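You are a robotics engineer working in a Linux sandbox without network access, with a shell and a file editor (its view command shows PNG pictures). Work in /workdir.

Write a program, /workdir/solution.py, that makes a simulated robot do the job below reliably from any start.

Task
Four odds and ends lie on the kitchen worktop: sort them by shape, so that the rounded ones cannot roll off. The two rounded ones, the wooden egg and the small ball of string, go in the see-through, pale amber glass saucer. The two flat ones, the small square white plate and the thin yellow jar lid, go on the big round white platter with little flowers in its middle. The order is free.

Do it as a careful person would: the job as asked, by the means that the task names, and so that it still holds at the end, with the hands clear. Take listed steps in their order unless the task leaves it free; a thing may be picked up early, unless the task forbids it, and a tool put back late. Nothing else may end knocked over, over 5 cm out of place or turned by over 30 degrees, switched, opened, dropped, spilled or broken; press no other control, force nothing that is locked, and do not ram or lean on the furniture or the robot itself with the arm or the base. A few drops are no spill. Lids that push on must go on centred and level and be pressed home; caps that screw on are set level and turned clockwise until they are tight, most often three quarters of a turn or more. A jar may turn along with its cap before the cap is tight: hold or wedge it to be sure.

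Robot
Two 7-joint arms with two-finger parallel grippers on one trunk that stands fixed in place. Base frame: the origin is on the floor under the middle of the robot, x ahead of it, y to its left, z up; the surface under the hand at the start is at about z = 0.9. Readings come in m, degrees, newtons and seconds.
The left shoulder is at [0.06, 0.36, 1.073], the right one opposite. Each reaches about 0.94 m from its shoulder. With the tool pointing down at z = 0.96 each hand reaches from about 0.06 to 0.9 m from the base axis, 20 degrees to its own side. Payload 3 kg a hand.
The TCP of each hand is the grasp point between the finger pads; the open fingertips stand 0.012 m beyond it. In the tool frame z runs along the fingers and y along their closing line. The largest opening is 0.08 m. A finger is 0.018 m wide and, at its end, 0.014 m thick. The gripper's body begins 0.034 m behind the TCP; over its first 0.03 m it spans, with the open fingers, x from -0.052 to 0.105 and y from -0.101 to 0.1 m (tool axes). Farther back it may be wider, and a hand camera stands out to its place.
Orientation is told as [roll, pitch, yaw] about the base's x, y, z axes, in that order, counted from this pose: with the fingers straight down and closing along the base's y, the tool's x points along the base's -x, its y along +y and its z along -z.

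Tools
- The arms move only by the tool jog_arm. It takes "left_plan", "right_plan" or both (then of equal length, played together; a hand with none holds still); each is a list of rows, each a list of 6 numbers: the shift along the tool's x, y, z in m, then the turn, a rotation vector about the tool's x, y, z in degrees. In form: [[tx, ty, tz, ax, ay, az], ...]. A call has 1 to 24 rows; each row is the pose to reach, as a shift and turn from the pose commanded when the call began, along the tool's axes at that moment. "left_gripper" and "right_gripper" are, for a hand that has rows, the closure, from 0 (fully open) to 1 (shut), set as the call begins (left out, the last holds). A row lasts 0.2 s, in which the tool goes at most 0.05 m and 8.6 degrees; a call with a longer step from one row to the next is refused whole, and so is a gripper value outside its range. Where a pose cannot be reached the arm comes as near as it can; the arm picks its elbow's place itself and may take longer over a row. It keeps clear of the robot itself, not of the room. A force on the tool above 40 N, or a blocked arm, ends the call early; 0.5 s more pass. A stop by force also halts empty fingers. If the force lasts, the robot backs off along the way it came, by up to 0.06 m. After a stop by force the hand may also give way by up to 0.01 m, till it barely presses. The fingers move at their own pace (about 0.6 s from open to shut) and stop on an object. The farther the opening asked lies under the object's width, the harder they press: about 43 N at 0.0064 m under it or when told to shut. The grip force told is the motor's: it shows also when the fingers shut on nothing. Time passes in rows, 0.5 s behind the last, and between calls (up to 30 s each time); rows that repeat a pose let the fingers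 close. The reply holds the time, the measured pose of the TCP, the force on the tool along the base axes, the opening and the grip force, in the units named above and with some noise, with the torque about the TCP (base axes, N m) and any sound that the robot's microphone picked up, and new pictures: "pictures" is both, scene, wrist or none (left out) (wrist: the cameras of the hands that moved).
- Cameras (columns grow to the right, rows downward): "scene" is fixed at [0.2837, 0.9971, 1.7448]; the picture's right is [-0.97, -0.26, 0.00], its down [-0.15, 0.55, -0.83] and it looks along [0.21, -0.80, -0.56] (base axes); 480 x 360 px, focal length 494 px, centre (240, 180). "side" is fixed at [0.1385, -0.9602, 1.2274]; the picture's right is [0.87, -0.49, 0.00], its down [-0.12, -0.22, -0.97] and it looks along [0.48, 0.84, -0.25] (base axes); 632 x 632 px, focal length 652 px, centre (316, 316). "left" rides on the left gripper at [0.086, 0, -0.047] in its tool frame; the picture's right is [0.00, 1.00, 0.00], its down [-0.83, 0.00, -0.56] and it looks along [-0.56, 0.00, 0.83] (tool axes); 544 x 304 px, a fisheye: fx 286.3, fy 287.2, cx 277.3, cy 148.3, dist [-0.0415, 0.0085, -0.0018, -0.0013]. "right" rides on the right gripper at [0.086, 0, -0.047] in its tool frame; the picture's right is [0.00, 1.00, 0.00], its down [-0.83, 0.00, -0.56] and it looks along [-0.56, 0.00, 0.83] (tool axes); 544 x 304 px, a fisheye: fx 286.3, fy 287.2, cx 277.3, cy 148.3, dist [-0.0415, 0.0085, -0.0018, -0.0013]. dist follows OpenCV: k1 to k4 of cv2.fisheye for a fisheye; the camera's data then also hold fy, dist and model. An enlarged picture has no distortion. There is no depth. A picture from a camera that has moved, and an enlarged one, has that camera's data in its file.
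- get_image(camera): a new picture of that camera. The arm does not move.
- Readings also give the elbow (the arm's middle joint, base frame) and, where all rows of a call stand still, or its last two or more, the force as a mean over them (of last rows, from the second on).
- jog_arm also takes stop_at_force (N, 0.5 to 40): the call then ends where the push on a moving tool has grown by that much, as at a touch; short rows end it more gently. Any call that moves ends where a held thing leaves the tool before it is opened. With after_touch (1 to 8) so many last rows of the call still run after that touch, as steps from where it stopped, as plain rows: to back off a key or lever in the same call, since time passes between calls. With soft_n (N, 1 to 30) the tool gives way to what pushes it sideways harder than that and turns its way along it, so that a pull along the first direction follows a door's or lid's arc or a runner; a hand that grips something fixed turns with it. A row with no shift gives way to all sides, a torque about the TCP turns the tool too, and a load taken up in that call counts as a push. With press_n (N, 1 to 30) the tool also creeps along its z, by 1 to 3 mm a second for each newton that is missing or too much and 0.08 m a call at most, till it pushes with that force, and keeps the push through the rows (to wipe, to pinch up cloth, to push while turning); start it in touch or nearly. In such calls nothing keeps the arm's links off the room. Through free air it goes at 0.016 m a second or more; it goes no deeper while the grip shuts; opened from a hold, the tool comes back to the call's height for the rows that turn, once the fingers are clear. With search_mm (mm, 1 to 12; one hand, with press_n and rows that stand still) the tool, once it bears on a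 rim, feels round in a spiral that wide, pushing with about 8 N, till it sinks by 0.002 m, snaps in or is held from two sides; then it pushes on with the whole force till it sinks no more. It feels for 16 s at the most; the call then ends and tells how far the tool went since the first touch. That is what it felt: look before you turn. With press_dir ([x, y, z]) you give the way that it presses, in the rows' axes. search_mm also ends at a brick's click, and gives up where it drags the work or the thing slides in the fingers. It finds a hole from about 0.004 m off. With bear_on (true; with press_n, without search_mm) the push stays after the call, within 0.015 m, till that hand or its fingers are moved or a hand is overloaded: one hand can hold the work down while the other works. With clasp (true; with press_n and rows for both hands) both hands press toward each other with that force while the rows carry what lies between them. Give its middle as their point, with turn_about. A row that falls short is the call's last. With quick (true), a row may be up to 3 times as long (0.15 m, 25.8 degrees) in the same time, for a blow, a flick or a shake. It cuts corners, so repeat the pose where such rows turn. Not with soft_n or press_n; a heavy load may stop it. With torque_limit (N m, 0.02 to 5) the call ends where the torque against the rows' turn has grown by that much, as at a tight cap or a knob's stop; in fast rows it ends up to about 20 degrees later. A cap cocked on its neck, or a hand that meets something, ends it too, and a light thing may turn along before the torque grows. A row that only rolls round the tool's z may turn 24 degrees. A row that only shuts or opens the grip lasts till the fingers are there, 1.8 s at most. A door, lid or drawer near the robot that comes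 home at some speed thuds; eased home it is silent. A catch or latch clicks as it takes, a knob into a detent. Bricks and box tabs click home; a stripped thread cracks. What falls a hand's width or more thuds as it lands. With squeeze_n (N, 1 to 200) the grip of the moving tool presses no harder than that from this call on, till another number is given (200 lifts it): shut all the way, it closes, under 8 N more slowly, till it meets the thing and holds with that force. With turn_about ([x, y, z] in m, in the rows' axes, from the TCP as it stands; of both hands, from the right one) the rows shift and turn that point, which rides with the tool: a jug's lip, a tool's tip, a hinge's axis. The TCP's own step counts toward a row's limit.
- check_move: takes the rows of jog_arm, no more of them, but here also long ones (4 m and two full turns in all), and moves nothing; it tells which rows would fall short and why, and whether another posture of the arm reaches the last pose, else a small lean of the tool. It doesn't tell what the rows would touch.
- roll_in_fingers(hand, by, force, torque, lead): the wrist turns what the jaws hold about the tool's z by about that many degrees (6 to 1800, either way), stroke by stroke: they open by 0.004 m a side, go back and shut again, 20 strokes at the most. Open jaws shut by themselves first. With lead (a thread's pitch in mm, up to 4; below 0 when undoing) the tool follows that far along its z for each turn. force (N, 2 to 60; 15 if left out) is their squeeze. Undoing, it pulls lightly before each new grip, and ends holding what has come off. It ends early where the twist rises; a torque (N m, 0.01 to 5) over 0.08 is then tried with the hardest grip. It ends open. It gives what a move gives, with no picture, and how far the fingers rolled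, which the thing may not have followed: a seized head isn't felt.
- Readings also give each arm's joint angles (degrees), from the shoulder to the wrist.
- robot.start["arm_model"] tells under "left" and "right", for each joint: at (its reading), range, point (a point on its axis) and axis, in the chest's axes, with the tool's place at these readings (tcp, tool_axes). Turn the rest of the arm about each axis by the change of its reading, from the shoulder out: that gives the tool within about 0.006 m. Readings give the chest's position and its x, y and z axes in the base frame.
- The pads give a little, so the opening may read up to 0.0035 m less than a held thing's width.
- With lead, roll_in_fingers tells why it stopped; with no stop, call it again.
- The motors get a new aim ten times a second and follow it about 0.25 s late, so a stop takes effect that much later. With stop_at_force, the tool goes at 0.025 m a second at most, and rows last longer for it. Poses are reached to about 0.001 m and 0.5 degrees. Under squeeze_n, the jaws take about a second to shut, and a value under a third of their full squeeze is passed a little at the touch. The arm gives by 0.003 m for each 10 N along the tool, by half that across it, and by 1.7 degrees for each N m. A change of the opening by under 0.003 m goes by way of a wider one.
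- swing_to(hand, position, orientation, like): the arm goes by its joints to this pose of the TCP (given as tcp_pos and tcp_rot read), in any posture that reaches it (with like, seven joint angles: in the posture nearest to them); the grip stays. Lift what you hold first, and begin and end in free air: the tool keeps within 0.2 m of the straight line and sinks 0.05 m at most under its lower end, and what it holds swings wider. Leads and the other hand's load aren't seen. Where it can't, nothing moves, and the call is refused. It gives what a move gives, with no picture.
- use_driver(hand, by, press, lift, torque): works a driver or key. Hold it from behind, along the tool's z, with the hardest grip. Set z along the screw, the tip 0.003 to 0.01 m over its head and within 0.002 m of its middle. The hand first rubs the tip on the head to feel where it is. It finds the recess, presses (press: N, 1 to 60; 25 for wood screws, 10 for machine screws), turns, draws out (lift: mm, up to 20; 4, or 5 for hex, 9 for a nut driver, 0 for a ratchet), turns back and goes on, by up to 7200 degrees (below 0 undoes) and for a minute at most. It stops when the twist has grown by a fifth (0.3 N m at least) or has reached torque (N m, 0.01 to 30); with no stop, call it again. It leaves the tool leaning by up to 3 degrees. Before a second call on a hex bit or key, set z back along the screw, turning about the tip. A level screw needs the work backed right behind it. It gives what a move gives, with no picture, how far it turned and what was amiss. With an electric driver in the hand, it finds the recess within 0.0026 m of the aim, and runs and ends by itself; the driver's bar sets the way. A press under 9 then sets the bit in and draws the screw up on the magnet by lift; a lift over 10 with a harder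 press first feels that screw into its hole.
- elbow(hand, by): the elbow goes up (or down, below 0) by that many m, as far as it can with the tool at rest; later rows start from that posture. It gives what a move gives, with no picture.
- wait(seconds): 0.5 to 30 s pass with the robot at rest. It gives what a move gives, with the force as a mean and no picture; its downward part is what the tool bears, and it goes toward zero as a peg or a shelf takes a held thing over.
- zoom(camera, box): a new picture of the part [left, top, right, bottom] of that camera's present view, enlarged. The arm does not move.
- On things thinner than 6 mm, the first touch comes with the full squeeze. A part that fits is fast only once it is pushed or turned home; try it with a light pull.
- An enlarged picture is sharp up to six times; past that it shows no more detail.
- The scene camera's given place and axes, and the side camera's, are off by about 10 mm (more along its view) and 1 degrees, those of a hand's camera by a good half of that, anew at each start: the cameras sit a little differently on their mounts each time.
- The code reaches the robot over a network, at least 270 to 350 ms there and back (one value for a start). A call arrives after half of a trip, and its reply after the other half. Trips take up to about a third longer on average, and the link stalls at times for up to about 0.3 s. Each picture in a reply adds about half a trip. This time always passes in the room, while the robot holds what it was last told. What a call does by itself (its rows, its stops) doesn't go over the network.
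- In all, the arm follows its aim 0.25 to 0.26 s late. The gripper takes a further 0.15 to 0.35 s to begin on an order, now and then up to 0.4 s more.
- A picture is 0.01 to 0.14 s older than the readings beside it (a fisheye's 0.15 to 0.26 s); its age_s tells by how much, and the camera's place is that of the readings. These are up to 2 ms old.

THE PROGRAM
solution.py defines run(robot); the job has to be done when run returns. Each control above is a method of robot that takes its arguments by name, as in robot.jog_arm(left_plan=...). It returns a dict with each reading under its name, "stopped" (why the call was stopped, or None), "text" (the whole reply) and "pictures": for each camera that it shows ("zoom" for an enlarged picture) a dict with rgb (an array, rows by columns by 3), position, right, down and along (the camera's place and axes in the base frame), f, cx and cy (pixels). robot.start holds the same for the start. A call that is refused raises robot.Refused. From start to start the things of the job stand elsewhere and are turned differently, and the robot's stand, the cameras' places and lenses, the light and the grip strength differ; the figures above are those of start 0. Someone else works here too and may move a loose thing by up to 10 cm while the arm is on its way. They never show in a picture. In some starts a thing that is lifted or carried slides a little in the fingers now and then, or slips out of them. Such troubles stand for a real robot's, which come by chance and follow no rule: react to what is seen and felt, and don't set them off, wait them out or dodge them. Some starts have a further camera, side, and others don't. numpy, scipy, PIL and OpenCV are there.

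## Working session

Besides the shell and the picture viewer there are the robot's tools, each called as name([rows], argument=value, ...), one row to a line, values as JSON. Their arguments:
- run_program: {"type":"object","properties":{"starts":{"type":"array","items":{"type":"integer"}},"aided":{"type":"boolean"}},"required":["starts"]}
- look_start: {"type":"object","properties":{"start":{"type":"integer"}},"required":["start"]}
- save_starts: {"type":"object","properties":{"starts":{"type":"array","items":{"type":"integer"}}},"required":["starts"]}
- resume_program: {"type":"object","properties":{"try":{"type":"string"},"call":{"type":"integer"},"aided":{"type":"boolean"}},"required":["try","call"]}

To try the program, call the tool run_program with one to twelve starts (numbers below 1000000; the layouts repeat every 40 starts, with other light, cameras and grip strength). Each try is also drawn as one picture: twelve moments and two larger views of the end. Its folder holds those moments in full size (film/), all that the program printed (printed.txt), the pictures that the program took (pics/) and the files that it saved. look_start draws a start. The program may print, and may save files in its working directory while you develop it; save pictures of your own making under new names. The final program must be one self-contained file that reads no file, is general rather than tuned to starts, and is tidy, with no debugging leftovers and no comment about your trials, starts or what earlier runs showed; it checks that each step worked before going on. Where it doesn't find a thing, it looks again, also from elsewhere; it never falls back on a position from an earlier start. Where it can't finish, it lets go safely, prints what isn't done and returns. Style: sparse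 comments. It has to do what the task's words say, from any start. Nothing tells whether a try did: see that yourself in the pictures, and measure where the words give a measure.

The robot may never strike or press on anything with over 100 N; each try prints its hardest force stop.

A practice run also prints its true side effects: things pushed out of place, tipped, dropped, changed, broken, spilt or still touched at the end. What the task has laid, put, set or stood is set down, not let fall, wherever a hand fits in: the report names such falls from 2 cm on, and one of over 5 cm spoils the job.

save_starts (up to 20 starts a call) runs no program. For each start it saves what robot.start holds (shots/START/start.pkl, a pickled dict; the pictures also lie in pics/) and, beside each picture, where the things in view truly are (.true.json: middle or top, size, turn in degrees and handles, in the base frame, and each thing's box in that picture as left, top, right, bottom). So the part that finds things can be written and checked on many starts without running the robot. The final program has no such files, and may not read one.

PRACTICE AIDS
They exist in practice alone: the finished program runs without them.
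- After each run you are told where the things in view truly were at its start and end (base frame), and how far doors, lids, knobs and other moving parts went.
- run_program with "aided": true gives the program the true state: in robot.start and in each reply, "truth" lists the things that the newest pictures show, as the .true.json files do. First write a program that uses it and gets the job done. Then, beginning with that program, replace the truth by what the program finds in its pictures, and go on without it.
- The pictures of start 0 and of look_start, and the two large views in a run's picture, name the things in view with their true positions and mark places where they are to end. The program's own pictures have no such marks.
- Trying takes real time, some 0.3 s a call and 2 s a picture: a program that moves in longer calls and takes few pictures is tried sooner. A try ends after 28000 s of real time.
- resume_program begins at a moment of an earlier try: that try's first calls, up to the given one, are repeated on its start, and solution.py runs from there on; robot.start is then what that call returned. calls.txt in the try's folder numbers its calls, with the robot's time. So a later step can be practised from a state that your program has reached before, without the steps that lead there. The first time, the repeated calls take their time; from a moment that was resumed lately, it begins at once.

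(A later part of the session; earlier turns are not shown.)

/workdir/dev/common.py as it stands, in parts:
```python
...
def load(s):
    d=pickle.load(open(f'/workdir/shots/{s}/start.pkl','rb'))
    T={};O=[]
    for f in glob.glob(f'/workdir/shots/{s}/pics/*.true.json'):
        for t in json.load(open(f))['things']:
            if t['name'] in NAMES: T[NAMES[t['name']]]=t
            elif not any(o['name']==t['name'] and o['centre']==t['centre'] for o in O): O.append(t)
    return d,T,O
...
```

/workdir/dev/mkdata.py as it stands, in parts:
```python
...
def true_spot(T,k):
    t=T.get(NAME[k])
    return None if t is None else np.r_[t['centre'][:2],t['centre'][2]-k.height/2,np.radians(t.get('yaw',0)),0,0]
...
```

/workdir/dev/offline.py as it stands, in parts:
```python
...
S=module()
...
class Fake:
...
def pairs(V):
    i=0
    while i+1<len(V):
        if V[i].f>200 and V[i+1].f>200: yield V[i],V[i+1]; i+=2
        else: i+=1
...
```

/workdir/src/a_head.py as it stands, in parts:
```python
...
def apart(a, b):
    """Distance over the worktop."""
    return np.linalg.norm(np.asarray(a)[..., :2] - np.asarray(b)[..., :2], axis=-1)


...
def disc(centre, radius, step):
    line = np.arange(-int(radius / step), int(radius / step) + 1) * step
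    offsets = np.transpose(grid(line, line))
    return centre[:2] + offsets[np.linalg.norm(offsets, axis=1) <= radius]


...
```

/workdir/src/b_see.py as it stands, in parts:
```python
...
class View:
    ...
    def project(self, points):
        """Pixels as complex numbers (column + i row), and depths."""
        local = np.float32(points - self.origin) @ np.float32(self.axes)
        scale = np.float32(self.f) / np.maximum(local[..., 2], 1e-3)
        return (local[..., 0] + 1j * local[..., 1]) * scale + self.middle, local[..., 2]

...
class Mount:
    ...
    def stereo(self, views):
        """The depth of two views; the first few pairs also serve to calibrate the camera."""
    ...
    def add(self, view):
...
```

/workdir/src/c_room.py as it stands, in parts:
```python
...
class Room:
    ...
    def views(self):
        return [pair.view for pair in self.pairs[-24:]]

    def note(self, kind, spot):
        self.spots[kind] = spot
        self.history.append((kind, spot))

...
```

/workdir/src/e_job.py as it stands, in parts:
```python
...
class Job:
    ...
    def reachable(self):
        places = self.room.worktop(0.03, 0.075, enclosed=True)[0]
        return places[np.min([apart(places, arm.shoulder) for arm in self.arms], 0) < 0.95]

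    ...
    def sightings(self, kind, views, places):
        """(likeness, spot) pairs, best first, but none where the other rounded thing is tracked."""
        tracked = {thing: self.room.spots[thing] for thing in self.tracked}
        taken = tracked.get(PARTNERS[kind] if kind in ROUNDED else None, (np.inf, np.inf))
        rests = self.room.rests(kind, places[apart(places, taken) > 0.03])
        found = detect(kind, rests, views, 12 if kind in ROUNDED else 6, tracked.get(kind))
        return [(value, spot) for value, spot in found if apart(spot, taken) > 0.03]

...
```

```bash
cd /workdir && cat src/e_job.py; cat dev/debug.py; cat build.sh
```

```text
# ---------------------------------------------------------------------------------- planning

def tilted(holds, spot):
    """Hand poses, given from the foot of a level thing, for the thing as it lies at the spot."""
    axis = np.cross(UP, thing_axes(spot)[2])
    tilt = axis / np.sinc(np.arcsin(np.linalg.norm(axis)) / np.pi)
    positions = spot[:3] + Rotation.from_rotvec(tilt).apply(holds[..., :3])
    return np.concatenate([positions, holds[..., 3:] + np.degrees(np.roll(tilt, 1))], -1)


@dataclass
class Grasp:
    kind: Kind
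    spot: np.ndarray
    hold: np.ndarray
    gap: float

    @property
    def pose(self):
        return tilted(self.hold, self.spot)

    @property
    def release_gap(self):
        return self.gap if self.kind in FLAT else self.gap - 0.008

    def carried(self, rests, turns, lean_shares):
        """Hand poses and spots once the thing is turned by `turns` degrees and put at `rests`."""
        spin = np.exp(1j * np.radians(turns))
        aside, lean = complex(*self.hold[:2]) * spin, complex(*self.hold[4:]) * spin * lean_shares
        positions = rests[:, :3] + np.c_[aside.real, aside.imag, np.full(len(rests), self.hold[2])]
        return (np.c_[positions, self.hold[3] + turns, lean.real, lean.imag],
                np.c_[rests[:, :3], self.spot[3] + np.radians(turns), rests[:, 4:]])


def grasps(space, kind, spot, may_lean):
    """The ways to take a thing from above, best first; the square plate is pinched by its rim."""
    bearing, turn = space.arm.bearing(spot), np.degrees(spot[3])
    step = {PLATE: 90, LID: 15}.get(kind, 7.5)
    yaws = (turn if len(kind.turns) > 1 else bearing) + np.arange(-450, 450, step)
    pitches = np.arange(-48, 49, 6) if may_lean else 0
    rolls, lifts = (0, 0.002) if kind in FLAT else (np.arange(-24, 25, 8), (0.002, 0.008))
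    yaw, pitch, roll, height, offset = grid(yaws[abs(yaws - bearing) < 210], pitches, rolls, lifts,
                                            (0.0475, -0.0475) if kind is PLATE else 0.0)
    costs = abs(yaw - bearing) / 70 + abs(pitch) / 12 + abs(roll) / 4 + 400 * height
    across = heading(np.radians(yaw + 90))
    if kind in FLAT:
        lean = np.radians(abs(pitch))
        height += kind.floor_height + FINGERTIP * np.cos(lean) + 0.0095 * np.sin(lean)
        gaps = np.full(len(yaw), 0.026 if kind is PLATE else FULL_GAP)
        costs += 5 * abs(across @ spot[4:]) * (kind is LID)
    else:
        askew = np.radians(yaw - turn) * (kind is EGG)
        height += kind.height / 2
        gaps = np.minimum(2 * extent(kind, askew + np.pi / 2) + 0.02, FULL_GAP)
        costs += 4 * abs(np.sin(2 * askew)) + 3 * np.sin(askew) ** 2
    holds = posed(np.c_[offset[:, None] * across, height], yaw, pitch, roll)
    best = space.approachable(tilted(holds, spot), costs, gaps, -0.002)
    return (Grasp(kind, spot, holds[i], gaps[i]) for i in best)


def settings(space, grasp, rests, place_costs):
    """(hand pose, spot) for the ways to set a grasped thing down at one of the rests, best first."""
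    lean = np.linalg.norm(grasp.hold[4:])
    shares = 1 if grasp.kind in FLAT or not lean else (1, 0.6, 0.2)
    index, turns, shares = grid(np.arange(len(rests)), np.arange(-330, 331, 15), shares)
    poses, spots = grasp.carried(rests[index], turns, shares)
    twists = poses[:, 3] - space.arm.bearing(spots)
    costs = (place_costs(index, spots) + abs(turns) / 60 + abs(twists) / 120
             + (1 - shares) * lean / (3 if grasp.kind is BALL else 8))
    best = space.approachable(poses, costs, grasp.release_gap, 0.001)
    return ((poses[i], spots[i]) for i in best)


def dish_settings(room, space, grasp):
    """On the dish's flat floor, clear of its other thing, or out of that thing's way."""
    kind, dish, partner = grasp.kind, GOALS[grasp.kind], PARTNERS[grasp.kind]
    centre, shoulder = room.spots[dish], space.arm.shoulder

    def place_costs(_, spots):
        rim = reach(kind, spots, centre)
        costs = 300 * np.maximum(0, rim.max(1) - dish.floor_radius - 0.004)
        if room.holds(dish, partner):
            gap = gap_between(kind, spots, partner, room.spots[partner])
            costs += 400 * np.maximum(0, 0.012 - gap) + 15 * apart(spots, centre)
            costs[gap < 0] = np.inf
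        else:
            costs += 250 * np.maximum(-0.005, rim.min(1))
            for place in (shoulder, room.spots.get(partner, shoulder)):
                costs += np.maximum(0, unit(spots[:, :2] - centre[:2]) @ unit(place[:2] - centre[:2]))
        return np.where(rim.max(1) < dish.radius - 0.012, costs, np.inf)

    radii, angles = grid(np.linspace(0.2, 0.9, 8) * dish.floor_radius, ALL_ROUND[::3])
    places = centre[:2] + radii[:, None] * heading(angles)
    return settings(space, grasp, room.rests(kind, places), place_costs)


def free_settings(room, space, grasp, users):
    """On bare worktop near the thing, well inside its edges and within the users' reach."""
    size = extent(grasp.kind, ALL_ROUND).max()
    places, inside = room.worktop(0.005, 0.04)
    rests = room.rests(grasp.kind, places)
    footprints = cKDTree(space.points[:, :2], balanced_tree=False)
    around = footprints.query(places, distance_upper_bound=0.2)[0]
    usable = (rests[:, 2] == room.level) & (inside > size + 0.02) & (around > size + 0.012)
    for arm in users:
        usable &= abs(apart(places, arm.shoulder) - 0.555) < 0.205
    costs = (100 * np.maximum(0, size + 0.045 - around) + 100 * np.maximum(0, size + 0.05 - inside)
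             + 6 * apart(places, grasp.spot))
    best = np.flatnonzero(usable)[np.argsort(costs[usable])]
    best = best[np.sort(thinned(rests[best, :3], 0.02))][:40]
    return settings(space, grasp, rests[best], lambda index, _: costs[best][index])


# ----------------------------------------------------------------------------------- the job

class Job:
    def __init__(self, robot):
        self.arms = [Arm(robot, side) for side in HANDS]
        self.room = Room()
        self.setbacks = Counter()
        self.tracked, self.current, self.confirmed = set(), set(), set()

    # Moving

    def space(self, arm, *ignored, ample=WORKING_ROOM):
        return Space(arm, self.room.obstacles(arm.held, *ignored), self.room.level, ample)

    def travel(self, space, goal, onward=()):
        """Go to the goal if there is a clear way; tell whether there was."""
        way = space.route(goal, onward)
        if way:
            space.arm.follow(way, stride=0.016 if space.arm.held else 0.03)
        return bool(way)

    def park(self, arm):
        spaces = (self.space(arm, ample=ample) for ample in (LOOKING_ROOM, WORKING_ROOM))
        if not arm.parked and not any(self.travel(space, arm.home) for space in spaces):
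            raise Setback(f"the {arm.side} arm has no clear way back")

    def make_room(self, arm):
        for other in self.arms:
            if other is not arm:
                self.park(other)

    # Looking

    def scan(self, arm, base):
        """Take a stereo pair from here and from `base` further along the closing line."""
        first = arm.view()
        arm.follow([shifted(arm.pose, base * rotation(arm.pose)[:, 1])])
        views = [first, arm.view()]
        limbs = np.vstack([other.limbs() for other in self.arms if other is not arm])
        self.room.add(arm.mount.stereo(views), limbs)
        return views

    def scan_from(self, space, pose, base):
        arm, side = space.arm, base / 2 * rotation(pose)[:, 1]
        ends = np.array([shifted(pose, -side), shifted(pose, side)])
        if arm.leeway(ends).min() > -1 and space.clearance(ends, arm.gap).min() > 0.5 * space.ample:
            self.make_room(arm)
            if self.travel(space, ends[0], ends[1:]):
                return self.scan(arm, base)
        return []

    def overview(self, arm, radius, bearing, yaw, pitch):
        """Scan from high up; angles count toward the other arm."""
        place = arm.shoulder[:2] + radius * heading(np.radians(bearing * arm.mirror))
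        pose = posed(np.r_[place, self.room.level + 0.28], yaw * arm.mirror, pitch)
        return self.scan_from(self.space(arm, ample=LOOKING_ROOM), pose, 0.07)

    def survey(self):
        """Map the worktop from above and note where each thing seems to be."""
        for arm in self.arms:
            self.scan(arm, -0.06 * arm.mirror)
        for arm in self.arms:
            self.overview(arm, 0.41, 38, 38, 10)
            self.overview(arm, 0.41, 4, 4, -5)
        self.guess()
        for arm in sorted(self.arms, key=lambda a: apart(a.shoulder, self.middle())):
            missing = any(kind not in self.room.spots for kind in (*DISHES, *GOALS))
            if missing and self.overview(arm, 0.33, 0, -60, 0):
                self.guess()

    def guess(self):
        for kind in (*DISHES, *GOALS):
            if kind not in self.room.spots:
                for value, spot in self.sightings(kind, self.room.views(), self.reachable())[:1]:
                    if value > kind.sure:
                        self.room.note(kind, spot)

    def middle(self):
        return np.mean([spot[:2] for spot in self.room.spots.values()] or [(0.6, 0.0)], 0)

    def reachable(self):
        places = self.room.worktop(0.03, 0.075, enclosed=True)[0]
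        return places[np.min([apart(places, arm.shoulder) for arm in self.arms], 0) < 0.95]

    def look(self, target, size, angle):
        """A close stereo pair of a place, steeply and from `angle` degrees aside if there is room."""
        swing, back, height, pitch = grid((0, 20, -20, 40, -40, 65, -65),
                                          (-0.03, 0, 0.04, 0.08, 0.12, 0.17, 0.23),
                                          (0.12, 0.15, 0.2), (0, 12))
        slant = np.degrees(np.arctan2(back + 0.086, height + 0.047))
        costs = (abs(swing - angle) / 20 + abs(slant - max(18, 220 * size)) / 6 + pitch / 12
                 + 25 * abs(height - min(0.11 + 0.6 * size, 0.2)))
        arms = sorted(self.arms, key=lambda a: apart(target, a.shoulder) + 0.1 * a.parked)
        for arm in arms:
            yaw, space = arm.bearing(target) + swing, self.space(arm, ample=LOOKING_ROOM)
            places = target[:2] - back[:, None] * heading(np.radians(yaw))
            poses = posed(np.c_[places, self.room.level + height], yaw, pitch)
            for i in islice(space.ranked(poses, costs, arm.gap, 0.045), 8):
                views = self.scan_from(space, poses[i], 0.05)
                if views:
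                    return views
        return []

    def sightings(self, kind, views, places):
        """(likeness, spot) pairs, best first, but none where the other rounded thing is tracked."""
        tracked = {thing: self.room.spots[thing] for thing in self.tracked}
        taken = tracked.get(PARTNERS[kind] if kind in ROUNDED else None, (np.inf, np.inf))
        rests = self.room.rests(kind, places[apart(places, taken) > 0.03])
        found = detect(kind, rests, views, 12 if kind in ROUNDED else 6, tracked.get(kind))
        return [(value, spot) for value, spot in found if apart(spot, taken) > 0.03]

    def recognise(self, kind, views, near, radius, allowance=0.0):
        """The thing's spot in the views, on the worktop and within the radius, or None."""
        places = disc(near, radius, 0.003)
        off_worktop = cKDTree(np.vstack([self.reachable(), near[:2]])).query(places)[0] > 0.01
        found = self.sightings(kind, views, places[~off_worktop])
        return next((spot for value, spot in found if value > kind.sure - allowance), None)

    def track(self, kind, spot):
        """Note where a thing surely is; what lay in a dish has gone along with it."""
        shift = (spot - self.room.spots.get(kind, spot)) * [1, 1, 0, 0, 0, 0]
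        if np.linalg.norm(shift) > 0.008:
            for thing in GOALS:
                if GOALS[thing] is kind and self.room.holds(kind, thing):
                    self.room.note(thing, self.room.spots[thing] + shift)
        self.room.note(kind, spot)
        self.tracked.add(kind)

    def find(self, kind):
        """Look where a thing most likely is, until a close look bears out a sure sighting."""
        known, places = self.room.spots.get(kind), self.reachable()
        if known is None:
            middle, clues = self.middle(), self.sightings(kind, self.room.views(), places)
        else:
            middle, clues = known, [(0.85, known)]
        clues += [(kind.sure - 0.15, place) for place in places[thinned(places, 0.13)]]
        visited = np.zeros((0, 2))

        def promise(clue):
            value, place = clue
            visits = (apart(visited, place) < (0.04 if value > kind.sure else 0.1)).sum()
            return value - 0.4 * apart(place, middle) - 0.25 * visits

        for attempt in range(14):
            value, target = max(clues, key=promise)
            angle = (0, 40, -40)[(attempt + self.setbacks[kind]) % 3]
            views = self.look(target, kind.radius, angle)
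            spot = self.recognise(kind, views, target, 0.13)
            if spot is not None and value > kind.sure and apart(spot, target) < 0.05:
                self.track(kind, spot)
                return views
            places, visited = self.reachable(), np.r_[visited, [target[:2]]]
            clues += self.sightings(kind, views, places[apart(places, target) < 0.35])[:3]
        raise Setback(f"the {kind.name} is nowhere to be seen")

    def inspect(self, dish):
        """Look at a dish and confirm which of its things lie in it."""
        things = [kind for kind in GOALS if GOALS[kind] is dish]
        self.confirmed -= set(things)
        views = self.find(dish)
        for kind in things:
            if self.room.holds(dish, kind):
                spot = self.recognise(kind, views, self.room.spots[dish], dish.radius + 0.03)
                if spot is not None and apart(spot, self.room.spots[kind]) < 0.05:
                    self.track(kind, spot)
                    self.confirm(kind)
        self.current.add(dish)

    def confirm(self, kind):
        """A thing is in its place if it lies within its dish's rim, and not on its partner."""
        dish, partner, spots = GOALS[kind], PARTNERS[kind], self.room.spots
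        stacked = (partner in self.confirmed
                   and gap_between(kind, spots[kind], partner, spots[partner]) < -0.012)
        if self.room.holds(dish, kind) and not stacked:
            self.confirmed.add(kind)

    # Choosing

    def destinations(self, space, grasp, helper):
        if not helper:
            return dish_settings(self.room, space, grasp)
        theirs = self.space(helper, grasp.kind)
        options = islice(free_settings(self.room, space, grasp, (space.arm, helper)), 200)
        return ((pose, spot) for pose, spot in options
                if next(grasps(theirs, grasp.kind, spot, may_lean=False), None))

    def plans(self, kind):
        """(arm, grasp, helper); with a helper, the arm only brings the thing within its reach."""
        spot, dish = self.room.spots[kind], self.room.spots[GOALS[kind]]
        near, far = sorted(self.arms, key=lambda a: apart(dish, a.shoulder))
        direct = sorted(self.arms, key=lambda a: max(apart(spot, a.shoulder), apart(dish, a.shoulder)))
        for may_lean in (False, True) if kind in FLAT else (True,):
            for arm, helper in [(arm, None) for arm in direct] + [(far, near)]:
                if helper and next(grasps(self.space(helper, kind), kind, spot, may_lean=False), None):
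                    continue
                space = self.space(arm, kind)
                for grasp in islice(grasps(space, kind, spot, may_lean), 10):
                    if next(self.destinations(space, grasp, helper), None):
                        yield arm, grasp, helper

    # Handling

    def check_hold(self, arm):
        low, high = {PLATE: (0.0015, 0.014), LID: (0.068, 0.0795)}.get(arm.held, (0.030, 0.064))
        if not low < arm.gap < high:
            raise Setback(f"the {arm.held.name} is not in the fingers")

    def pick(self, arm, grasp):
        """From above the thing: look once more, go down round it, grip and lift."""
        kind, axes = grasp.kind, rotation(grasp.pose)
        spot = self.recognise(kind, [arm.view()], grasp.spot, 0.06)
        if spot is None or apart(spot, grasp.spot) > 0.009:
            raise Setback(f"the {kind.name} is no longer where it was")
        across = axes[:, 1] * [1, 1, 0]
        grasp.spot = shifted(grasp.spot, across * (across @ (spot - grasp.spot)[:3]))
        self.current.clear()
        if kind in FLAT:
            self.straddle(arm, grasp)
        else:
            arm.settle(backed(grasp.pose, APPROACH)[:3], 0.002)
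            arm.feel(grasp.pose[:3] - arm.measured[:3], creep=0.008)
            if (grasp.pose - arm.measured)[:3] @ axes[:, 2] > 0.006:
                raise Setback(f"the hand met something above the {kind.name}")
        arm.grip(0)
        arm.held, arm.load = kind, (surface(kind, grasp.spot) - grasp.pose[:3]) @ axes
        self.check_hold(arm)
        rise = max(self.room.level + CARRY - grasp.spot[2], 0.034)
        arm.nudge(rise * axes[:, 2] / axes[2, 2])
        self.check_hold(arm)

    def straddle(self, arm, grasp):
        """Feel down to what a flat thing lies on; a finger that lands on the thing moves aside."""
        goal, across, up = grasp.pose[:3], rotation(grasp.pose)[:, 1], thing_axes(grasp.spot)[2]
        for aside in (0.0, 0.0013, -0.0013, 0.0026, -0.0026, 0.004, -0.004):
            arm.settle(goal + aside * across + 0.016 * up, 0.0006 if grasp.kind is LID else 0.002)
            arm.feel(up * ((goal - arm.measured[:3]) @ up - 0.007))
            if (arm.measured[:3] - goal) @ up < 0.0045:
                arm.nudge(0.001 * up)
                return
            arm.nudge(0.005 * up)
        raise Setback(f"the fingers do not get down round the {grasp.kind.name}")

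    def hover(self, space, options):
        """Carry the thing over the first of the settings that has a clear way."""
        for pose, spot in islice(options, 12):
            above = shifted(pose, UP * (self.room.level + CARRY - spot[2]))
            if self.travel(space, above, [pose]):
                self.check_hold(space.arm)
                return pose, spot
        raise Setback(f"there is no clear way to set the {space.arm.held.name} down")

    def dish_stayed(self, arm, dish):
        """Look at the dish past the held thing; if it has been moved, note that."""
        before = self.room.spots[dish]
        spot = self.recognise(dish, [arm.view(WIDE_BOX)], before, 0.12, allowance=0.1)
        if spot is None:
            self.tracked.discard(dish)
            raise Setback(f"the {dish.name} is no longer where it was")
        if apart(spot, before) < 0.008:
            return True
        self.track(dish, spot)
        return False

    def set_down(self, arm, grasp, pose, spot):
        arm.settle(np.r_[pose[:2], arm.measured[2]], 0.002)
        arm.feel(UP * (pose[2] - 0.01 - arm.measured[2]))
        self.check_hold(arm)
        if arm.measured[2] > pose[2] + 0.02:
            raise Setback(f"something is in the way under the {grasp.kind.name}")
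        self.track(grasp.kind, spot)
        self.release(arm, grasp.release_gap)

    def release(self, arm, gap):
        arm.held = arm.load = None
        arm.grip(gap)
        arm.follow([backed(arm.pose, APPROACH)], stride=0.01)

    def let_go(self, arm, grasp):
        """After a setback: set down what is still held, and get the open hand clear."""
        if arm.held:
            arm.grip(0)
        if arm.held and arm.gap > 0.0015:
            try:
                arm.nudge(UP * max(0.0, grasp.pose[2] + CARRY - arm.pose[2]))
                space = self.space(arm)
                self.set_down(arm, grasp, *self.hover(space, free_settings(self.room, space, grasp, [arm])))
                return
            except Setback:
                if arm.held and arm.gap > 0.0015:
                    arm.feel(UP * (grasp.pose[2] - 0.01 - arm.measured[2]))
        if arm.held:
            below = arm.measured[:3] + rotation(arm.measured) @ arm.load.mean(0)
            self.room.note(arm.held, self.room.rests(arm.held, below[None, :2])[0])
        arm.held = arm.load = None
        if arm.pose[2] < grasp.pose[2] + APPROACH / 2:
            self.release(arm, grasp.gap)

    def transfer(self, kind):
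        """Take a thing to its dish or, if no arm can do that alone, to where the other arm can."""
        dish = GOALS[kind]
        self.find(kind)
        self.confirm(kind)
        if kind in self.confirmed:
            return
        for arm, grasp, helper in islice(self.plans(kind), 10):
            self.make_room(arm)
            if abs(arm.gap - grasp.gap) > 0.002:
                arm.grip(grasp.gap)
            if self.travel(self.space(arm), backed(grasp.pose, APPROACH), [grasp.pose]):
                break
        else:
            raise Setback(f"there is no way to take the {kind.name}")
        try:
            self.pick(arm, grasp)
            for _ in range(3):
                space = self.space(arm)
                pose, spot = self.hover(space, self.destinations(space, grasp, helper))
                if helper or self.dish_stayed(arm, dish):
                    break
            self.set_down(arm, grasp, pose, spot)
        except Setback:
            self.tracked.discard(kind)
            self.let_go(arm, grasp)
            raise
        if not helper:
            self.inspect(dish)
            if kind not in self.confirmed:
                raise Setback(f"the {kind.name} is not seen in its place")

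    def attempt(self, step, *arguments):
        try:
            step(*arguments)
        except Setback as trouble:
            print(f"Setback: {trouble}.")
            return False
        return True

    def next_up(self):
        """The thing to move or the dish to look at next; after two setbacks others go first."""
        left = [kind for kind, dish in GOALS.items()
                if kind not in self.confirmed and self.setbacks[kind] < 6 and self.setbacks[dish] < 3]
        if left:
            kind = min(left, key=lambda thing: self.setbacks[thing] // 2)
            return kind if GOALS[kind] in self.tracked else GOALS[kind]
        return next((d for d in DISHES if d not in self.current and self.setbacks[d] < 3), None)

    def work(self):
        self.attempt(self.survey)
        for kind in islice(iter(self.next_up, None), 40):
            if not self.attempt(self.inspect if kind in DISHES else self.transfer, kind):
                self.setbacks[kind] += 1
        for arm in self.arms:
            self.attempt(self.park, arm)


def run(robot):
    job = Job(robot)
    job.work()
    for kind, dish in GOALS.items():
        if kind in job.confirmed:
            print(f"Done: the {kind.name} lies in its place, the {dish.name}.")
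        else:
            print(f"NOT done: the {kind.name} is not seen in its place, the {dish.name}.")

# ---- development wrapper
import pickle as _pk, time as _time, traceback as _tb
_LOG=[]; _TXT=[]; _STATES=[]
def _say(*a):
    _TXT.append(' '.join(str(x) for x in a))
_r=lambda a,n=3:np.round(np.asarray(a,float),n).tolist()
_JOB=[None]; _SPY=[None]
def _truth(kind):
    N={EGG:'darning egg',BALL:'small ball of kitchen string',LID:'spare jar lid',PLATE:'pulp tray',SAUCER:'amber glass saucer',PLATTER:'floral cake platter'}
    return _TRUE.get(N[kind])
_TRUE={}
class _Spy:
    def __init__(s,robot): s._r=robot; s.start=robot.start; s.Refused=robot.Refused; s.n=0; s.t=0; s._see(robot.start)
    def _see(s,r):
        for t in r.get('truth',[]) or []: _TRUE[t['name']]=t
    def __getattr__(s,name):
        f=getattr(s._r,name)
        def g(**k):
            s.n+=1
            try: r=f(**k)
            except s.Refused as e: _say('REFUSED',name,str(e)[:200]); raise
            s._see(r); s.t=r.get('t',s.t)
            if name=='check_move' and 'short' in r['text']: _say('  check:',r['text'][:170])
            if name=='jog_arm':
                h='left' if 'left_plan' in k else 'right'
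                o={a[-7:]:round(b,2) for a,b in k.items() if 'plan' not in a and a!='squeeze_n'}
                extra=[l for l in r['text'].split('\n') if not l.startswith(('left_','right_','chest','t:','left joints','right joints','stopped in','stops so far'))]
                st=(r['stopped'] or '')
                if 'as much as was asked' in st: st=st[11:17]+' TOUCH'
                _say(f"   #{s.n} t{s.t} {h[0]} n{len(k[h+'_plan'])}",r[h+'_tcp_pos'],r[h+'_tcp_rot'],'gap',r[h+'_finger_gap'],r[h+'_grasp_force'],'F',r[h+'_contact_force'],o or '',st[:200])
                if extra: _say('  EXTRA',s.n,extra)
            return r
        return g
_view0=Arm.view
def _view(self,box=NORMAL_BOX):
    v=_view0(self,box); v.id=len(_LOG)
    _LOG.append(dict(png=cv2.imencode('.png',v.rgb)[1],f=v.f,middle=v.middle,axes=v.given_axes,origin=v.given_origin,open=np.packbits(v.open),hand=self.side,call=self.robot.n,truth=dict(_TRUE),shift=self.mount.shift,turn=self.mount.turn))
    return v
Arm.view=_view
_DET=[]
_detect0=detect
def detect(kind,feet,views,count=6,known=None):
    t=_time.process_time(); found=_detect0(kind,feet,views,count,known); T=_truth(kind)
    uniq=[]
    for v,s in found:
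        if all(apart(s,u)>0.01 for _,u in uniq): uniq.append((v,s))
    _DET.append(dict(kind=kind.name,views=[v.id for v in views],centre=feet.mean(0),radius=apart(feet,feet.mean(0)).max(),found=uniq,truth=T,known=known,level=_JOB[0].room.level,spots={k.name:s for k,s in _JOB[0].room.spots.items()},mounts=[(v.mount.shift,v.mount.turn) for v in views]))
    e='' if T is None or not uniq else f"err {_r((uniq[0][1][:2]-T['centre'][:2])*1000,0)}"
    _say(f"  detect {kind.name.split()[-1]}{'' if known is None else '*'} v{[v.id for v in views]}",' | '.join(f"{v:.2f} {_r(s[:2])}" for v,s in uniq[:2]),'tint',_r(tint(kind,uniq[0][1],views)[1:],2) if uniq else '',e,f'{_time.process_time()-t:.1f}s')
    return found
def _state(tag):
    j=_JOB[0]
    _STATES.append(dict(tag=tag,call=_SPY[0].n,raised=np.float32(j.room.raised),level=j.room.level,history=[(k.name,s) for k,s in j.room.history],poses=[a.pose for a in j.arms],gaps=[a.gap for a in j.arms]))
def _wrap(cls,name,fmt):
    f=getattr(cls,name)
    def g(self,*a,**k):
        _say(name,f'@{_SPY[0].n} t{_SPY[0].t}',fmt(self,*a,**k))
        try: return f(self,*a,**k)
        except Setback as e:
            if not getattr(e,'said',0):
                _say('SETBACK',e); e.said=1
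                if len(_STATES)<8: _state(str(e))
            raise
    setattr(cls,name,g)
_wrap(Job,'transfer',lambda s,k:k.name+f' level {s.room.level:.4f} '+' '.join(f"{a.side[0]}{_r(a.mount.shift*1000,1)}" for a in s.arms))
_wrap(Job,'inspect',lambda s,k:k.name)
_wrap(Job,'pick',lambda s,a,g:f"{a.side} {g.kind.name} {_r(g.pose[:3])} {_r(g.pose[3:],0)} gap {g.gap:.3f} clear {s.space(a,g.kind).clearance(g.pose[None],g.gap)[0]:.3f}")
_wrap(Job,'set_down',lambda s,a,g,p,sp:f"{_r(p[:3])} {_r(p[3:],0)} spot {_r(sp)} clear {s.space(a).clearance(p[None],g.release_gap)[0]:.3f}")
_wrap(Job,'let_go',lambda s,*a:'')
_init0=Job.__init__
def _init(self,robot): _init0(self,robot); _JOB[0]=self
Job.__init__=_init
_run0=run
def run(robot):
    spy=_SPY[0]=_Spy(robot); t=_time.process_time()
    try: _run0(spy)
    except Exception: _say(_tb.format_exc()); print(_tb.format_exc()[-700:])
    j=_JOB[0]
    _say('END cpu',round(_time.process_time()-t),'views',len(_LOG),'calls',spy.n,'t',spy.t)
    open('trace.txt','w').write('\n'.join(_TXT)+'\n')
    _pk.dump(dict(views=_LOG,det=_DET,states=_STATES,raised=np.float32(j.room.raised),clutter=np.float32(j.room.clutter()),level=j.room.level,mounts={a.side:(a.mount.shift,a.mount.turn) for a in j.arms}),open('log.pkl','wb'))
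#!/bin/sh
cd /workdir; cat src/*.py > solution.py
[ "$1" = dev ] && cat dev/debug.py >> solution.py
python3 -c "import ast;ast.parse(open('solution.py').read())" && wc -l solution.py; date
```

```bash
cd /workdir && cat dev/offline.py dev/mkdata.py dev/show.py; ls runs; cat dev/t_plan.py
```

```text
import sys,pickle,time,glob,types
sys.path.insert(0,'/workdir/dev')
import numpy as np
from common import load,kitchen
def module():
    m=types.ModuleType('sol'); sys.modules['sol']=m
    exec(compile(''.join(open(f).read() for f in sorted(glob.glob('/workdir/src/*.py'))),'sol','exec'),m.__dict__)
    return m
S=module()
KIND=dict(egg=S.EGG,ball=S.BALL,lid=S.LID,tray=S.PLATE,saucer=S.SAUCER,platter=S.PLATTER)
class Fake:
    class Refused(Exception): pass
    def __init__(s,start): s.start=start
    def check_move(s,**k): return dict(text='every row is in reach')
def job(start,cloud='/workdir/runs/007_start0/log.pkl'):
    d,T,O=load(start)
    a,R,t=kitchen(T)
    J=S.Job(Fake(d))
    c=pickle.load(open(cloud,'rb'))['clutter'].astype(float)
    c[:,:2]=c[:,:2]@R.T+t
    J.room.raised=c
    g=np.mgrid[0.52:1.13:0.004,-0.8:0.8:0.004].reshape(2,-1).T
    J.room.points=np.c_[g@R.T+t,np.full(len(g),0.9)]
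    for k in ('platter','saucer','tray','lid','ball','egg'):
        J.room.note(KIND[k],np.r_[T[k]['centre'][:2],0.9,np.radians(T[k]['yaw']),0,0])
    return J,T
import cv2
def views(run,mounts=None):
    "rebuild the logged views with fresh mounts"
    L=pickle.load(open(f'/workdir/runs/{run}/log.pkl','rb'))
    M=mounts or {h:S.Mount() for h in S.HANDS}
    V=[]
    for i,v in enumerate(L['views']):
        rgb=cv2.imdecode(v['png'],1); a=v['axes']
        w=S.View(dict(rgb=rgb,f=v['f'],cx=v['middle'].real+.5,cy=v['middle'].imag+.5,right=a[:,0],down=a[:,1],along=a[:,2],position=v['origin']),M[v['hand']],[])
        w.open=np.unpackbits(v['open'])[:w.open.size].reshape(w.open.shape)>0
        w.hand,w.truth,w.id,w.call=v['hand'],v['truth'],i,v['call']
        V.append(w)
    return L,V,M
def pairs(V):
    i=0
    while i+1<len(V):
        if V[i].f>200 and V[i+1].f>200: yield V[i],V[i+1]; i+=2
        else: i+=1
def plot(c,spots,name,extra=None):
    img=np.full((750,1700,3),255,np.uint8)
    c=c[np.argsort(c[:,2])]
    cols=cv2.applyColorMap(np.uint8(np.clip((c[:,2:]-0.9)/0.25*255,0,255)),cv2.COLORMAP_JET)[:,0].tolist()
    for p,col in zip(c,cols): cv2.circle(img,(int((0.85-p[1])*1000),int((1.2-p[0])*1000)),2,col,-1)
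    for k,s in spots.items():
        f=S.footprint(k,s); cv2.polylines(img,[np.int32(np.c_[(0.85-f[:,1])*1000,(1.2-f[:,0])*1000])],True,(0,0,0),1)
    cv2.imwrite(name,cv2.resize(img,None,fx=.7,fy=.7,interpolation=cv2.INTER_AREA))
"rebuild all stereo pairs of runs with the present calibration code; cache them"
import sys; sys.path.insert(0,'/workdir/dev')
from offline import *
NAME={S.EGG:'darning egg',S.BALL:'small ball of kitchen string',S.LID:'spare jar lid',S.PLATE:'pulp tray',S.SAUCER:'amber glass saucer',S.PLATTER:'floral cake platter'}
def true_spot(T,k):
    t=T.get(NAME[k])
    return None if t is None else np.r_[t['centre'][:2],t['centre'][2]-k.height/2,np.radians(t.get('yaw',0)),0,0]
def replay(run,limit=40):
    "yields (room, views, pair) as the program would have had them"
    L,V,M=views(run); room=S.Room()
    for n,(a,b) in enumerate(pairs(V)):
        if n>=limit: break
        pr=M[a.hand].stereo([a,b]); room.add(pr,np.array([[9.,9,9]]))
        for d in S.DISHES:
            s=true_spot(b.truth,d)
            if s is not None: s[2]=0.9; room.spots[d]=s
        yield room,[a,b],pr
"python3 dev/show.py RUN out.png [-c CROP] ids... : logged views with detections (green best, red others) and truth (blue)"
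import sys; sys.path.insert(0,'/workdir/dev')
from offline import *
run,out=sys.argv[1:3]; args=sys.argv[3:]; size=400
if args[0]=='-s': size=int(args[1]); args=args[2:]
L,V,M=views(run); K={k.name:k for k in KIND.values()}
ims=[]
for a in args:
    i=int(a.rstrip('n')); v=V[i]; v.mount.shift,v.mount.turn=L['views'][i]['shift'],L['views'][i]['turn']
    im=cv2.resize(v.rgb[...,::-1],None,fx=2,fy=2,interpolation=cv2.INTER_CUBIC)
    for d in L['det']:
        if i in d['views'] and len(d['views'])<3 and not a.endswith('n'):
            v.mount.shift,v.mount.turn=d['mounts'][0]
            for n,(val,s) in enumerate(d['found'][:2]):
                if val<0.25: continue
                px,_=v.project(S.outline(K[d['kind']],s[None],v.origin,48)[0]); px=px*2+.5+.5j
                col=(0,255,0) if n==0 else (0,0,255)
                for p in px: cv2.circle(im,(int(p.real),int(p.imag)),2,col,-1)
                cv2.putText(im,f"{d['kind'].split()[-1]} {val:.2f}",(int(px[12*n].real),int(px[12*n].imag)),0,0.9,col,2)
    cv2.putText(im,str(i),(10,40),0,1.3,(255,255,0),3)
    ims.append(cv2.resize(im,(size,size),interpolation=cv2.INTER_AREA))
n=min(len(ims),max(1,1600//size))
while len(ims)%n: ims.append(ims[0]*0)
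cv2.imwrite(out,np.vstack([np.hstack(ims[i:i+n]) for i in range(0,len(ims),n)]))
003_start0
004_start0
005_start0
005_start1
005_start39
006_start0
007_start0
008_start1
008_start10
008_start2
009_start1
009_start10
009_start11
009_start24
009_start32
009_start35
import sys; sys.path.insert(0,'/workdir/dev')
from offline import *
r=lambda a,n=3:np.round(a,n).tolist()
verbose='-v' in sys.argv
cloud=[a for a in sys.argv[1:] if a.endswith('.pkl')]
for s in [int(a) for a in sys.argv[1:] if a.isdigit()] or range(40):
    J,T=job(s,*cloud)
    J.room.raised=S.solid(J.room.raised,0.9)
    t0=time.process_time(); out=[]
    for a in J.arms: a.pose=a.home
    todo=list(S.GOALS); fails=0
    while todo and fails<3:
        k=todo[0]
        ok=False
        for arm,g,helper in S.islice(J.plans(k),10):
            arm.pose=arm.home; arm.reading=dict(arm.reading); arm.reading[arm.side+'_finger_gap']=g.gap
            if J.space(arm).route(S.backed(g.pose,S.APPROACH)): ok=True; break
        if not ok:
            out.append(f'NO {k.name}'); todo.append(todo.pop(0)); fails+=1; continue
        c=J.space(arm,k).clearance(g.pose[None],g.gap)[0]
        ax=S.rotation(g.pose)
        arm.held,arm.load=k,(S.surface(k,g.spot)-g.pose[:3])@ax
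        arm.pose=S.shifted(g.pose,S.CARRY*ax[:,2]/ax[2,2])
        sp=J.space(arm); way=None
        for pose,spot in S.islice(J.destinations(sp,g,helper),12):
            way=sp.route(S.shifted(pose,S.UP*(0.9+S.CARRY-spot[2])))
            if way: break
        arm.held=arm.load=None
        if not way:
            out.append(f'NOWAY {k.name}'); todo.append(todo.pop(0)); fails+=1; continue
        c2=sp.clearance(pose[None],g.release_gap)[0]
        hi=max(w[2] for w in way)-arm.pose[2]
        J.room.note(k,spot)
        lean=np.linalg.norm(g.hold[4:])
        out.append(f"{k.name.split()[0][:3]}:{arm.side[0]}{'*' if helper else ''} y{g.pose[3]:.0f} l{lean:.0f} c{c*1000:.0f}/{c2*1000:.0f}"+(f" up{hi*1000:.0f}" if hi>0.005 else '')+(f" l{np.linalg.norm(pose[4:]):.0f}" if abs(np.linalg.norm(pose[4:])-lean)>1 else '')+(f" {r(spot[:2]-(0 if helper else J.room.spots[S.GOALS[k]][:2]))}" if verbose else ''))
        if not helper: todo.pop(0)
    print(s,' | '.join(out),f'{time.process_time()-t0:.1f}s',flush=True)
```

```bash
cd /workdir && cat > dev/t_v3.py <<'EOF'
"replay logged pairs through Job.guess / recognise"
import sys; sys.path.insert(0,'/workdir/dev')
from mkdata import *
r=lambda a,n=3:np.round(np.asarray(a,float),n).tolist()
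for run in sys.argv[1:]:
    start=int(run.split('start')[1])%40
    d,T,O=load(start); J=S.Job(Fake(d))
    L,V,M=views(run); t0=time.process_time()
    P=list(pairs(V))
    for n,(a,b) in enumerate(P[:26]):
        pr=M[a.hand].stereo([a,b]); J.room.add(pr,np.array([[9.,9,9]]))
        high=a.given_origin[2]>1.17
        if high and (n+1==len(P) or P[n+1][0].given_origin[2]<1.17) and n<12:
            out=[]
            for k in (*S.DISHES,*S.GOALS):
                t=time.process_time()
                f=J.sightings(k,J.room.views(),J.reachable()); ts=true_spot(b.truth,k)
                out.append(f"   {k.name:15s} "+' | '.join(f"{v:.2f}{'*' if v>k.sure else ''} e{S.apart(s,ts)*1000:.0f}" for v,s in f[:4])+f' {time.process_time()-t:.1f}s')
                if f and f[0][0]>k.sure: J.room.note(k,f[0][1])
            print(run,'survey after',n+1,'pairs'); print('\n'.join(out),flush=True)
        elif not high:
            out=[]
            for k in (*S.DISHES,*S.GOALS):
                ts=true_spot(b.truth,k)
                if ts is None: continue
                px,dep=a.project(ts[None,:3])
                if abs(px[0]-a.middle)>a.f*0.75 or dep[0]<0: continue
                if k in S.DISHES: ts[2]=0.9; J.room.spots[k]=ts
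                places=S.disc(ts,0.13,0.003)
                off=S.cKDTree(np.vstack([J.reachable(),ts[:2]])).query(places)[0]>0.01
                f=J.sightings(k,[a,b],places[~off])
                out.append(f"{k.name.split()[-1]} "+','.join(f"{v:.2f}{'*' if v>k.sure else ''}e{S.apart(s,ts)*1000:.0f}" for v,s in f[:2]))
            print('  pair',a.id,b.id,' ; '.join(out),flush=True)
    print(run,'cpu',round(time.process_time()-t0))
EOF
(timeout 560 python3 dev/t_v3.py 009_start11 009_start1 > /tmp/a.txt 2>&1 &
timeout 560 python3 dev/t_v3.py 009_start10 009_start24 > /tmp/b.txt 2>&1 ; wait); cat /tmp/a.txt /tmp/b.txt
```

```text
009_start11 survey after 6 pairs
   platter         0.68* e2 | 0.31 e299 1.6s
   glass saucer    0.67* e1 | 0.28 e159 1.0s
   square plate    0.74* e1 | 0.49 e379 7.8s
   yellow lid      0.79* e1 | 0.40 e233 | 0.11 e276 | 0.06 e362 1.0s
   wooden egg      0.58* e2 | 0.47 e787 | 0.44 e604 | 0.36 e769 8.9s
   ball of string  0.63* e4 | 0.29 e667 | 0.26 e643 | 0.18 e640 2.0s
  pair 12 13 platter 0.82*e1
  pair 14 15 lid 0.85*e0,-0.10e74
  pair 16 17 lid 0.89*e0,-0.13e84
  pair 18 19 saucer 0.63*e1,0.21e130 ; plate 0.54*e5,0.41e143 ; lid 0.86*e0,-0.08e77 ; string 0.73*e2,0.30e116
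  pair 20 21 lid 0.87*e1,-0.06e79
  pair 22 23 saucer 0.50*e6 ; lid 0.71*e1
  pair 24 25 saucer 0.63*e2 ; string 0.23e131,0.21e125
  pair 26 27 
  pair 28 29 lid -0.01e2,-0.09e126
  pair 30 31 platter 0.39e6 ; saucer 0.77*e1 ; plate 0.55*e2 ; egg 0.64*e3,0.23e119 ; string 0.77*e2,0.29e114
  pair 32 33 lid 0.87*e0,-0.10e118
  pair 34 35 platter 0.56*e6 ; saucer 0.75*e1 ; plate 0.49e1,0.36e99 ; string 0.29e4,0.24e90
  pair 36 37 
  pair 38 39 
  pair 40 41 saucer 0.77*e1,0.32e139 ; egg 0.37e16,0.19e94 ; string 0.74*e2,0.38e109
  pair 42 43 
  pair 44 45 
  pair 46 47 platter 0.60*e5 ; saucer 0.78*e2 ; plate 0.73*e1,0.38e95 ; egg 0.64*e4,0.29e120 ; string 0.79*e3,0.16e95
  pair 48 49 platter 0.87*e3 ; egg 0.64*e3,0.33e128 ; string 0.66*e3,0.20e100
  pair 50 51 plate 0.78*e1,0.37e133 ; egg 0.32e3,0.10e132 ; string 0.75*e4,0.24e100
009_start11 cpu 81
009_start1 survey after 6 pairs
   platter         0.54 e7 1.1s
   glass saucer    0.64* e1 | 0.34 e832 | 0.28 e288 0.6s
   square plate    0.64* e2 | 0.32 e102 6.5s
   yellow lid      0.25 e1031 | 0.15 e324 | 0.02 e995 | -0.03 e458 1.0s
   wooden egg      0.62* e3 | 0.36 e310 | 0.24 e256 | 0.21 e273 9.0s
   ball of string  0.56* e6 | 0.18 e134 | 0.17 e705 | 0.14 e943 1.3s
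  pair 12 13 platter 0.72*e1
  pair 14 15 platter 0.62*e5 ; plate 0.78*e1,0.32e127
  pair 18 19 platter 0.79*e2 ; plate 0.77*e2,0.53*e134
  pair 20 21 lid 0.89*e1,-0.04e83
  pair 24 25 platter 0.69*e1 ; plate 0.77*e2,0.59*e130 ; lid 0.84*e1,0.15e127
  pair 26 27 saucer 0.77*e1 ; egg 0.73*e3,0.21e105 ; string 0.43e2,0.18e105
  pair 28 29 platter 0.50e9 ; lid 0.70*e4,0.14e127 ; egg 0.77*e1,0.22e88 ; string 0.57*e3,0.23e115
  pair 32 33 saucer 0.77*e1 ; egg 0.79*e1,0.19e42 ; string 0.33e110,0.26e74
  pair 34 35 string 0.78*e2,0.20e127
  pair 38 39 saucer 0.77*e1 ; egg 0.73*e1,0.18e53 ; string 0.86*e1,0.18e60
  pair 40 41 platter 0.69*e1 ; plate 0.77*e2,0.60*e133 ; lid 0.83*e1,0.18e135
009_start1 cpu 63
009_start10 survey after 6 pairs
   platter         0.74* e4 1.6s
   glass saucer    0.63* e1 | 0.30 e630 1.2s
   square plate    0.75* e2 | 0.52* e380 | 0.12 e678 8.0s
   yellow lid      0.79* e1 | 0.30 e175 | 0.24 e564 | 0.22 e291 1.2s
   wooden egg      0.69* e1 | 0.48 e675 | 0.44 e267 | 0.43 e663 9.2s
   ball of string  0.43 e5 | 0.20 e292 | 0.18 e637 | 0.17 e746 2.5s
  pair 12 13 platter 0.77*e2
  pair 14 15 plate 0.81*e2,0.40e132 ; egg 0.65*e2,0.27e97 ; string 0.81*e6,0.21e53
  pair 18 19 platter 0.82*e2 ; plate 0.78*e3,0.44e138
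  pair 20 21 lid 0.89*e1,-0.08e83
  pair 23 24 saucer 0.59*e2 ; lid 0.90*e1,0.09e130
  pair 27 28 platter 0.85*e2 ; plate 0.77*e3,0.48e124 ; lid 0.87*e2,0.07e125
  pair 29 30 saucer 0.71*e1
  pair 31 32 egg 0.81*e1,0.34e137 ; string 0.78*e2,0.25e82
  pair 35 36 saucer 0.72*e1,0.16e81 ; egg 0.80*e1,0.30e114
  pair 37 38 
  pair 39 40 
  pair 41 42 string 0.84*e4,0.30e123
  pair 43 44 lid 0.79*e1,0.02e96 ; string 0.37e81,0.32e64
  pair 45 46 egg 0.76*e1,0.35e28 ; string 0.72*e3,0.21e49
  pair 47 48 
  pair 49 50 string 0.83*e2,0.09e50
  pair 51 52 saucer 0.69*e2 ; egg 0.74*e1,0.37e86
  pair 53 54 lid 0.02e106,-0.03e127
  pair 55 56 saucer 0.44e2,0.26e110 ; egg 0.39e4,0.31e27
  pair 57 58 platter 0.57*e4 ; lid 0.88*e1,0.05e88 ; string 0.20e53,0.18e49
009_start10 cpu 77
009_start24 survey after 6 pairs
   platter         0.60* e5 1.2s
   glass saucer    0.46 e2 | 0.35 e873 | 0.34 e1003 | 0.32 e1060 0.6s
   square plate    0.73* e1 | 0.50 e450 | 0.49 e489 7.4s
   yellow lid      0.22 e530 | 0.13 e842 | -0.03 e1166 | -4.68 e603 1.1s
   wooden egg      0.65* e2 | 0.31 e569 | 0.27 e782 | 0.13 e93 10.1s
   ball of string  0.79* e1 | 0.31 e1075 | 0.18 e869 | 0.12 e852 2.0s
  pair 12 13 platter 0.88*e1
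  pair 14 15 plate 0.79*e1,0.30e95 ; egg 0.76*e2,0.54e94 ; string 0.60*e3,0.16e104
  pair 18 19 platter 0.82*e1 ; plate 0.76*e2,0.53*e127
  pair 20 21 platter 0.59*e4 ; plate 0.70*e3,0.41e122 ; egg 0.74*e0,0.30e120 ; string 0.83*e2,0.18e117
  pair 22 23 egg 0.77*e1,0.66*e95 ; string 0.50e3,0.27e110
  pair 24 25 platter 0.59*e7 ; plate 0.52e118,0.49e6 ; egg 0.72*e1,0.21e66 ; string 0.85*e3,0.18e83
  pair 26 27 platter 0.60*e4 ; plate 0.43e3,0.33e121 ; egg 0.80*e1,0.43e94
  pair 28 29 
  pair 30 31 platter 0.59*e4 ; plate 0.76*e3,0.39e130
  pair 32 33 platter 0.61*e2 ; plate 0.76*e3,0.36e129
  pair 34 35 
  pair 36 37 
  pair 38 39 
  pair 40 41 egg 0.72*e1,0.27e100 ; string 0.41e3,0.26e98
  pair 42 43 string 0.57*e3,0.39e24
  pair 44 45 platter 0.52e2
  pair 46 47 platter 0.63*e2 ; plate 0.79*e2,0.32e100
  pair 48 49 saucer 0.53*e1 ; egg 0.43e93,0.31e102 ; string 0.54*e1,0.28e94
  pair 50 51 
  pair 52 53 
009_start24 cpu 85
```

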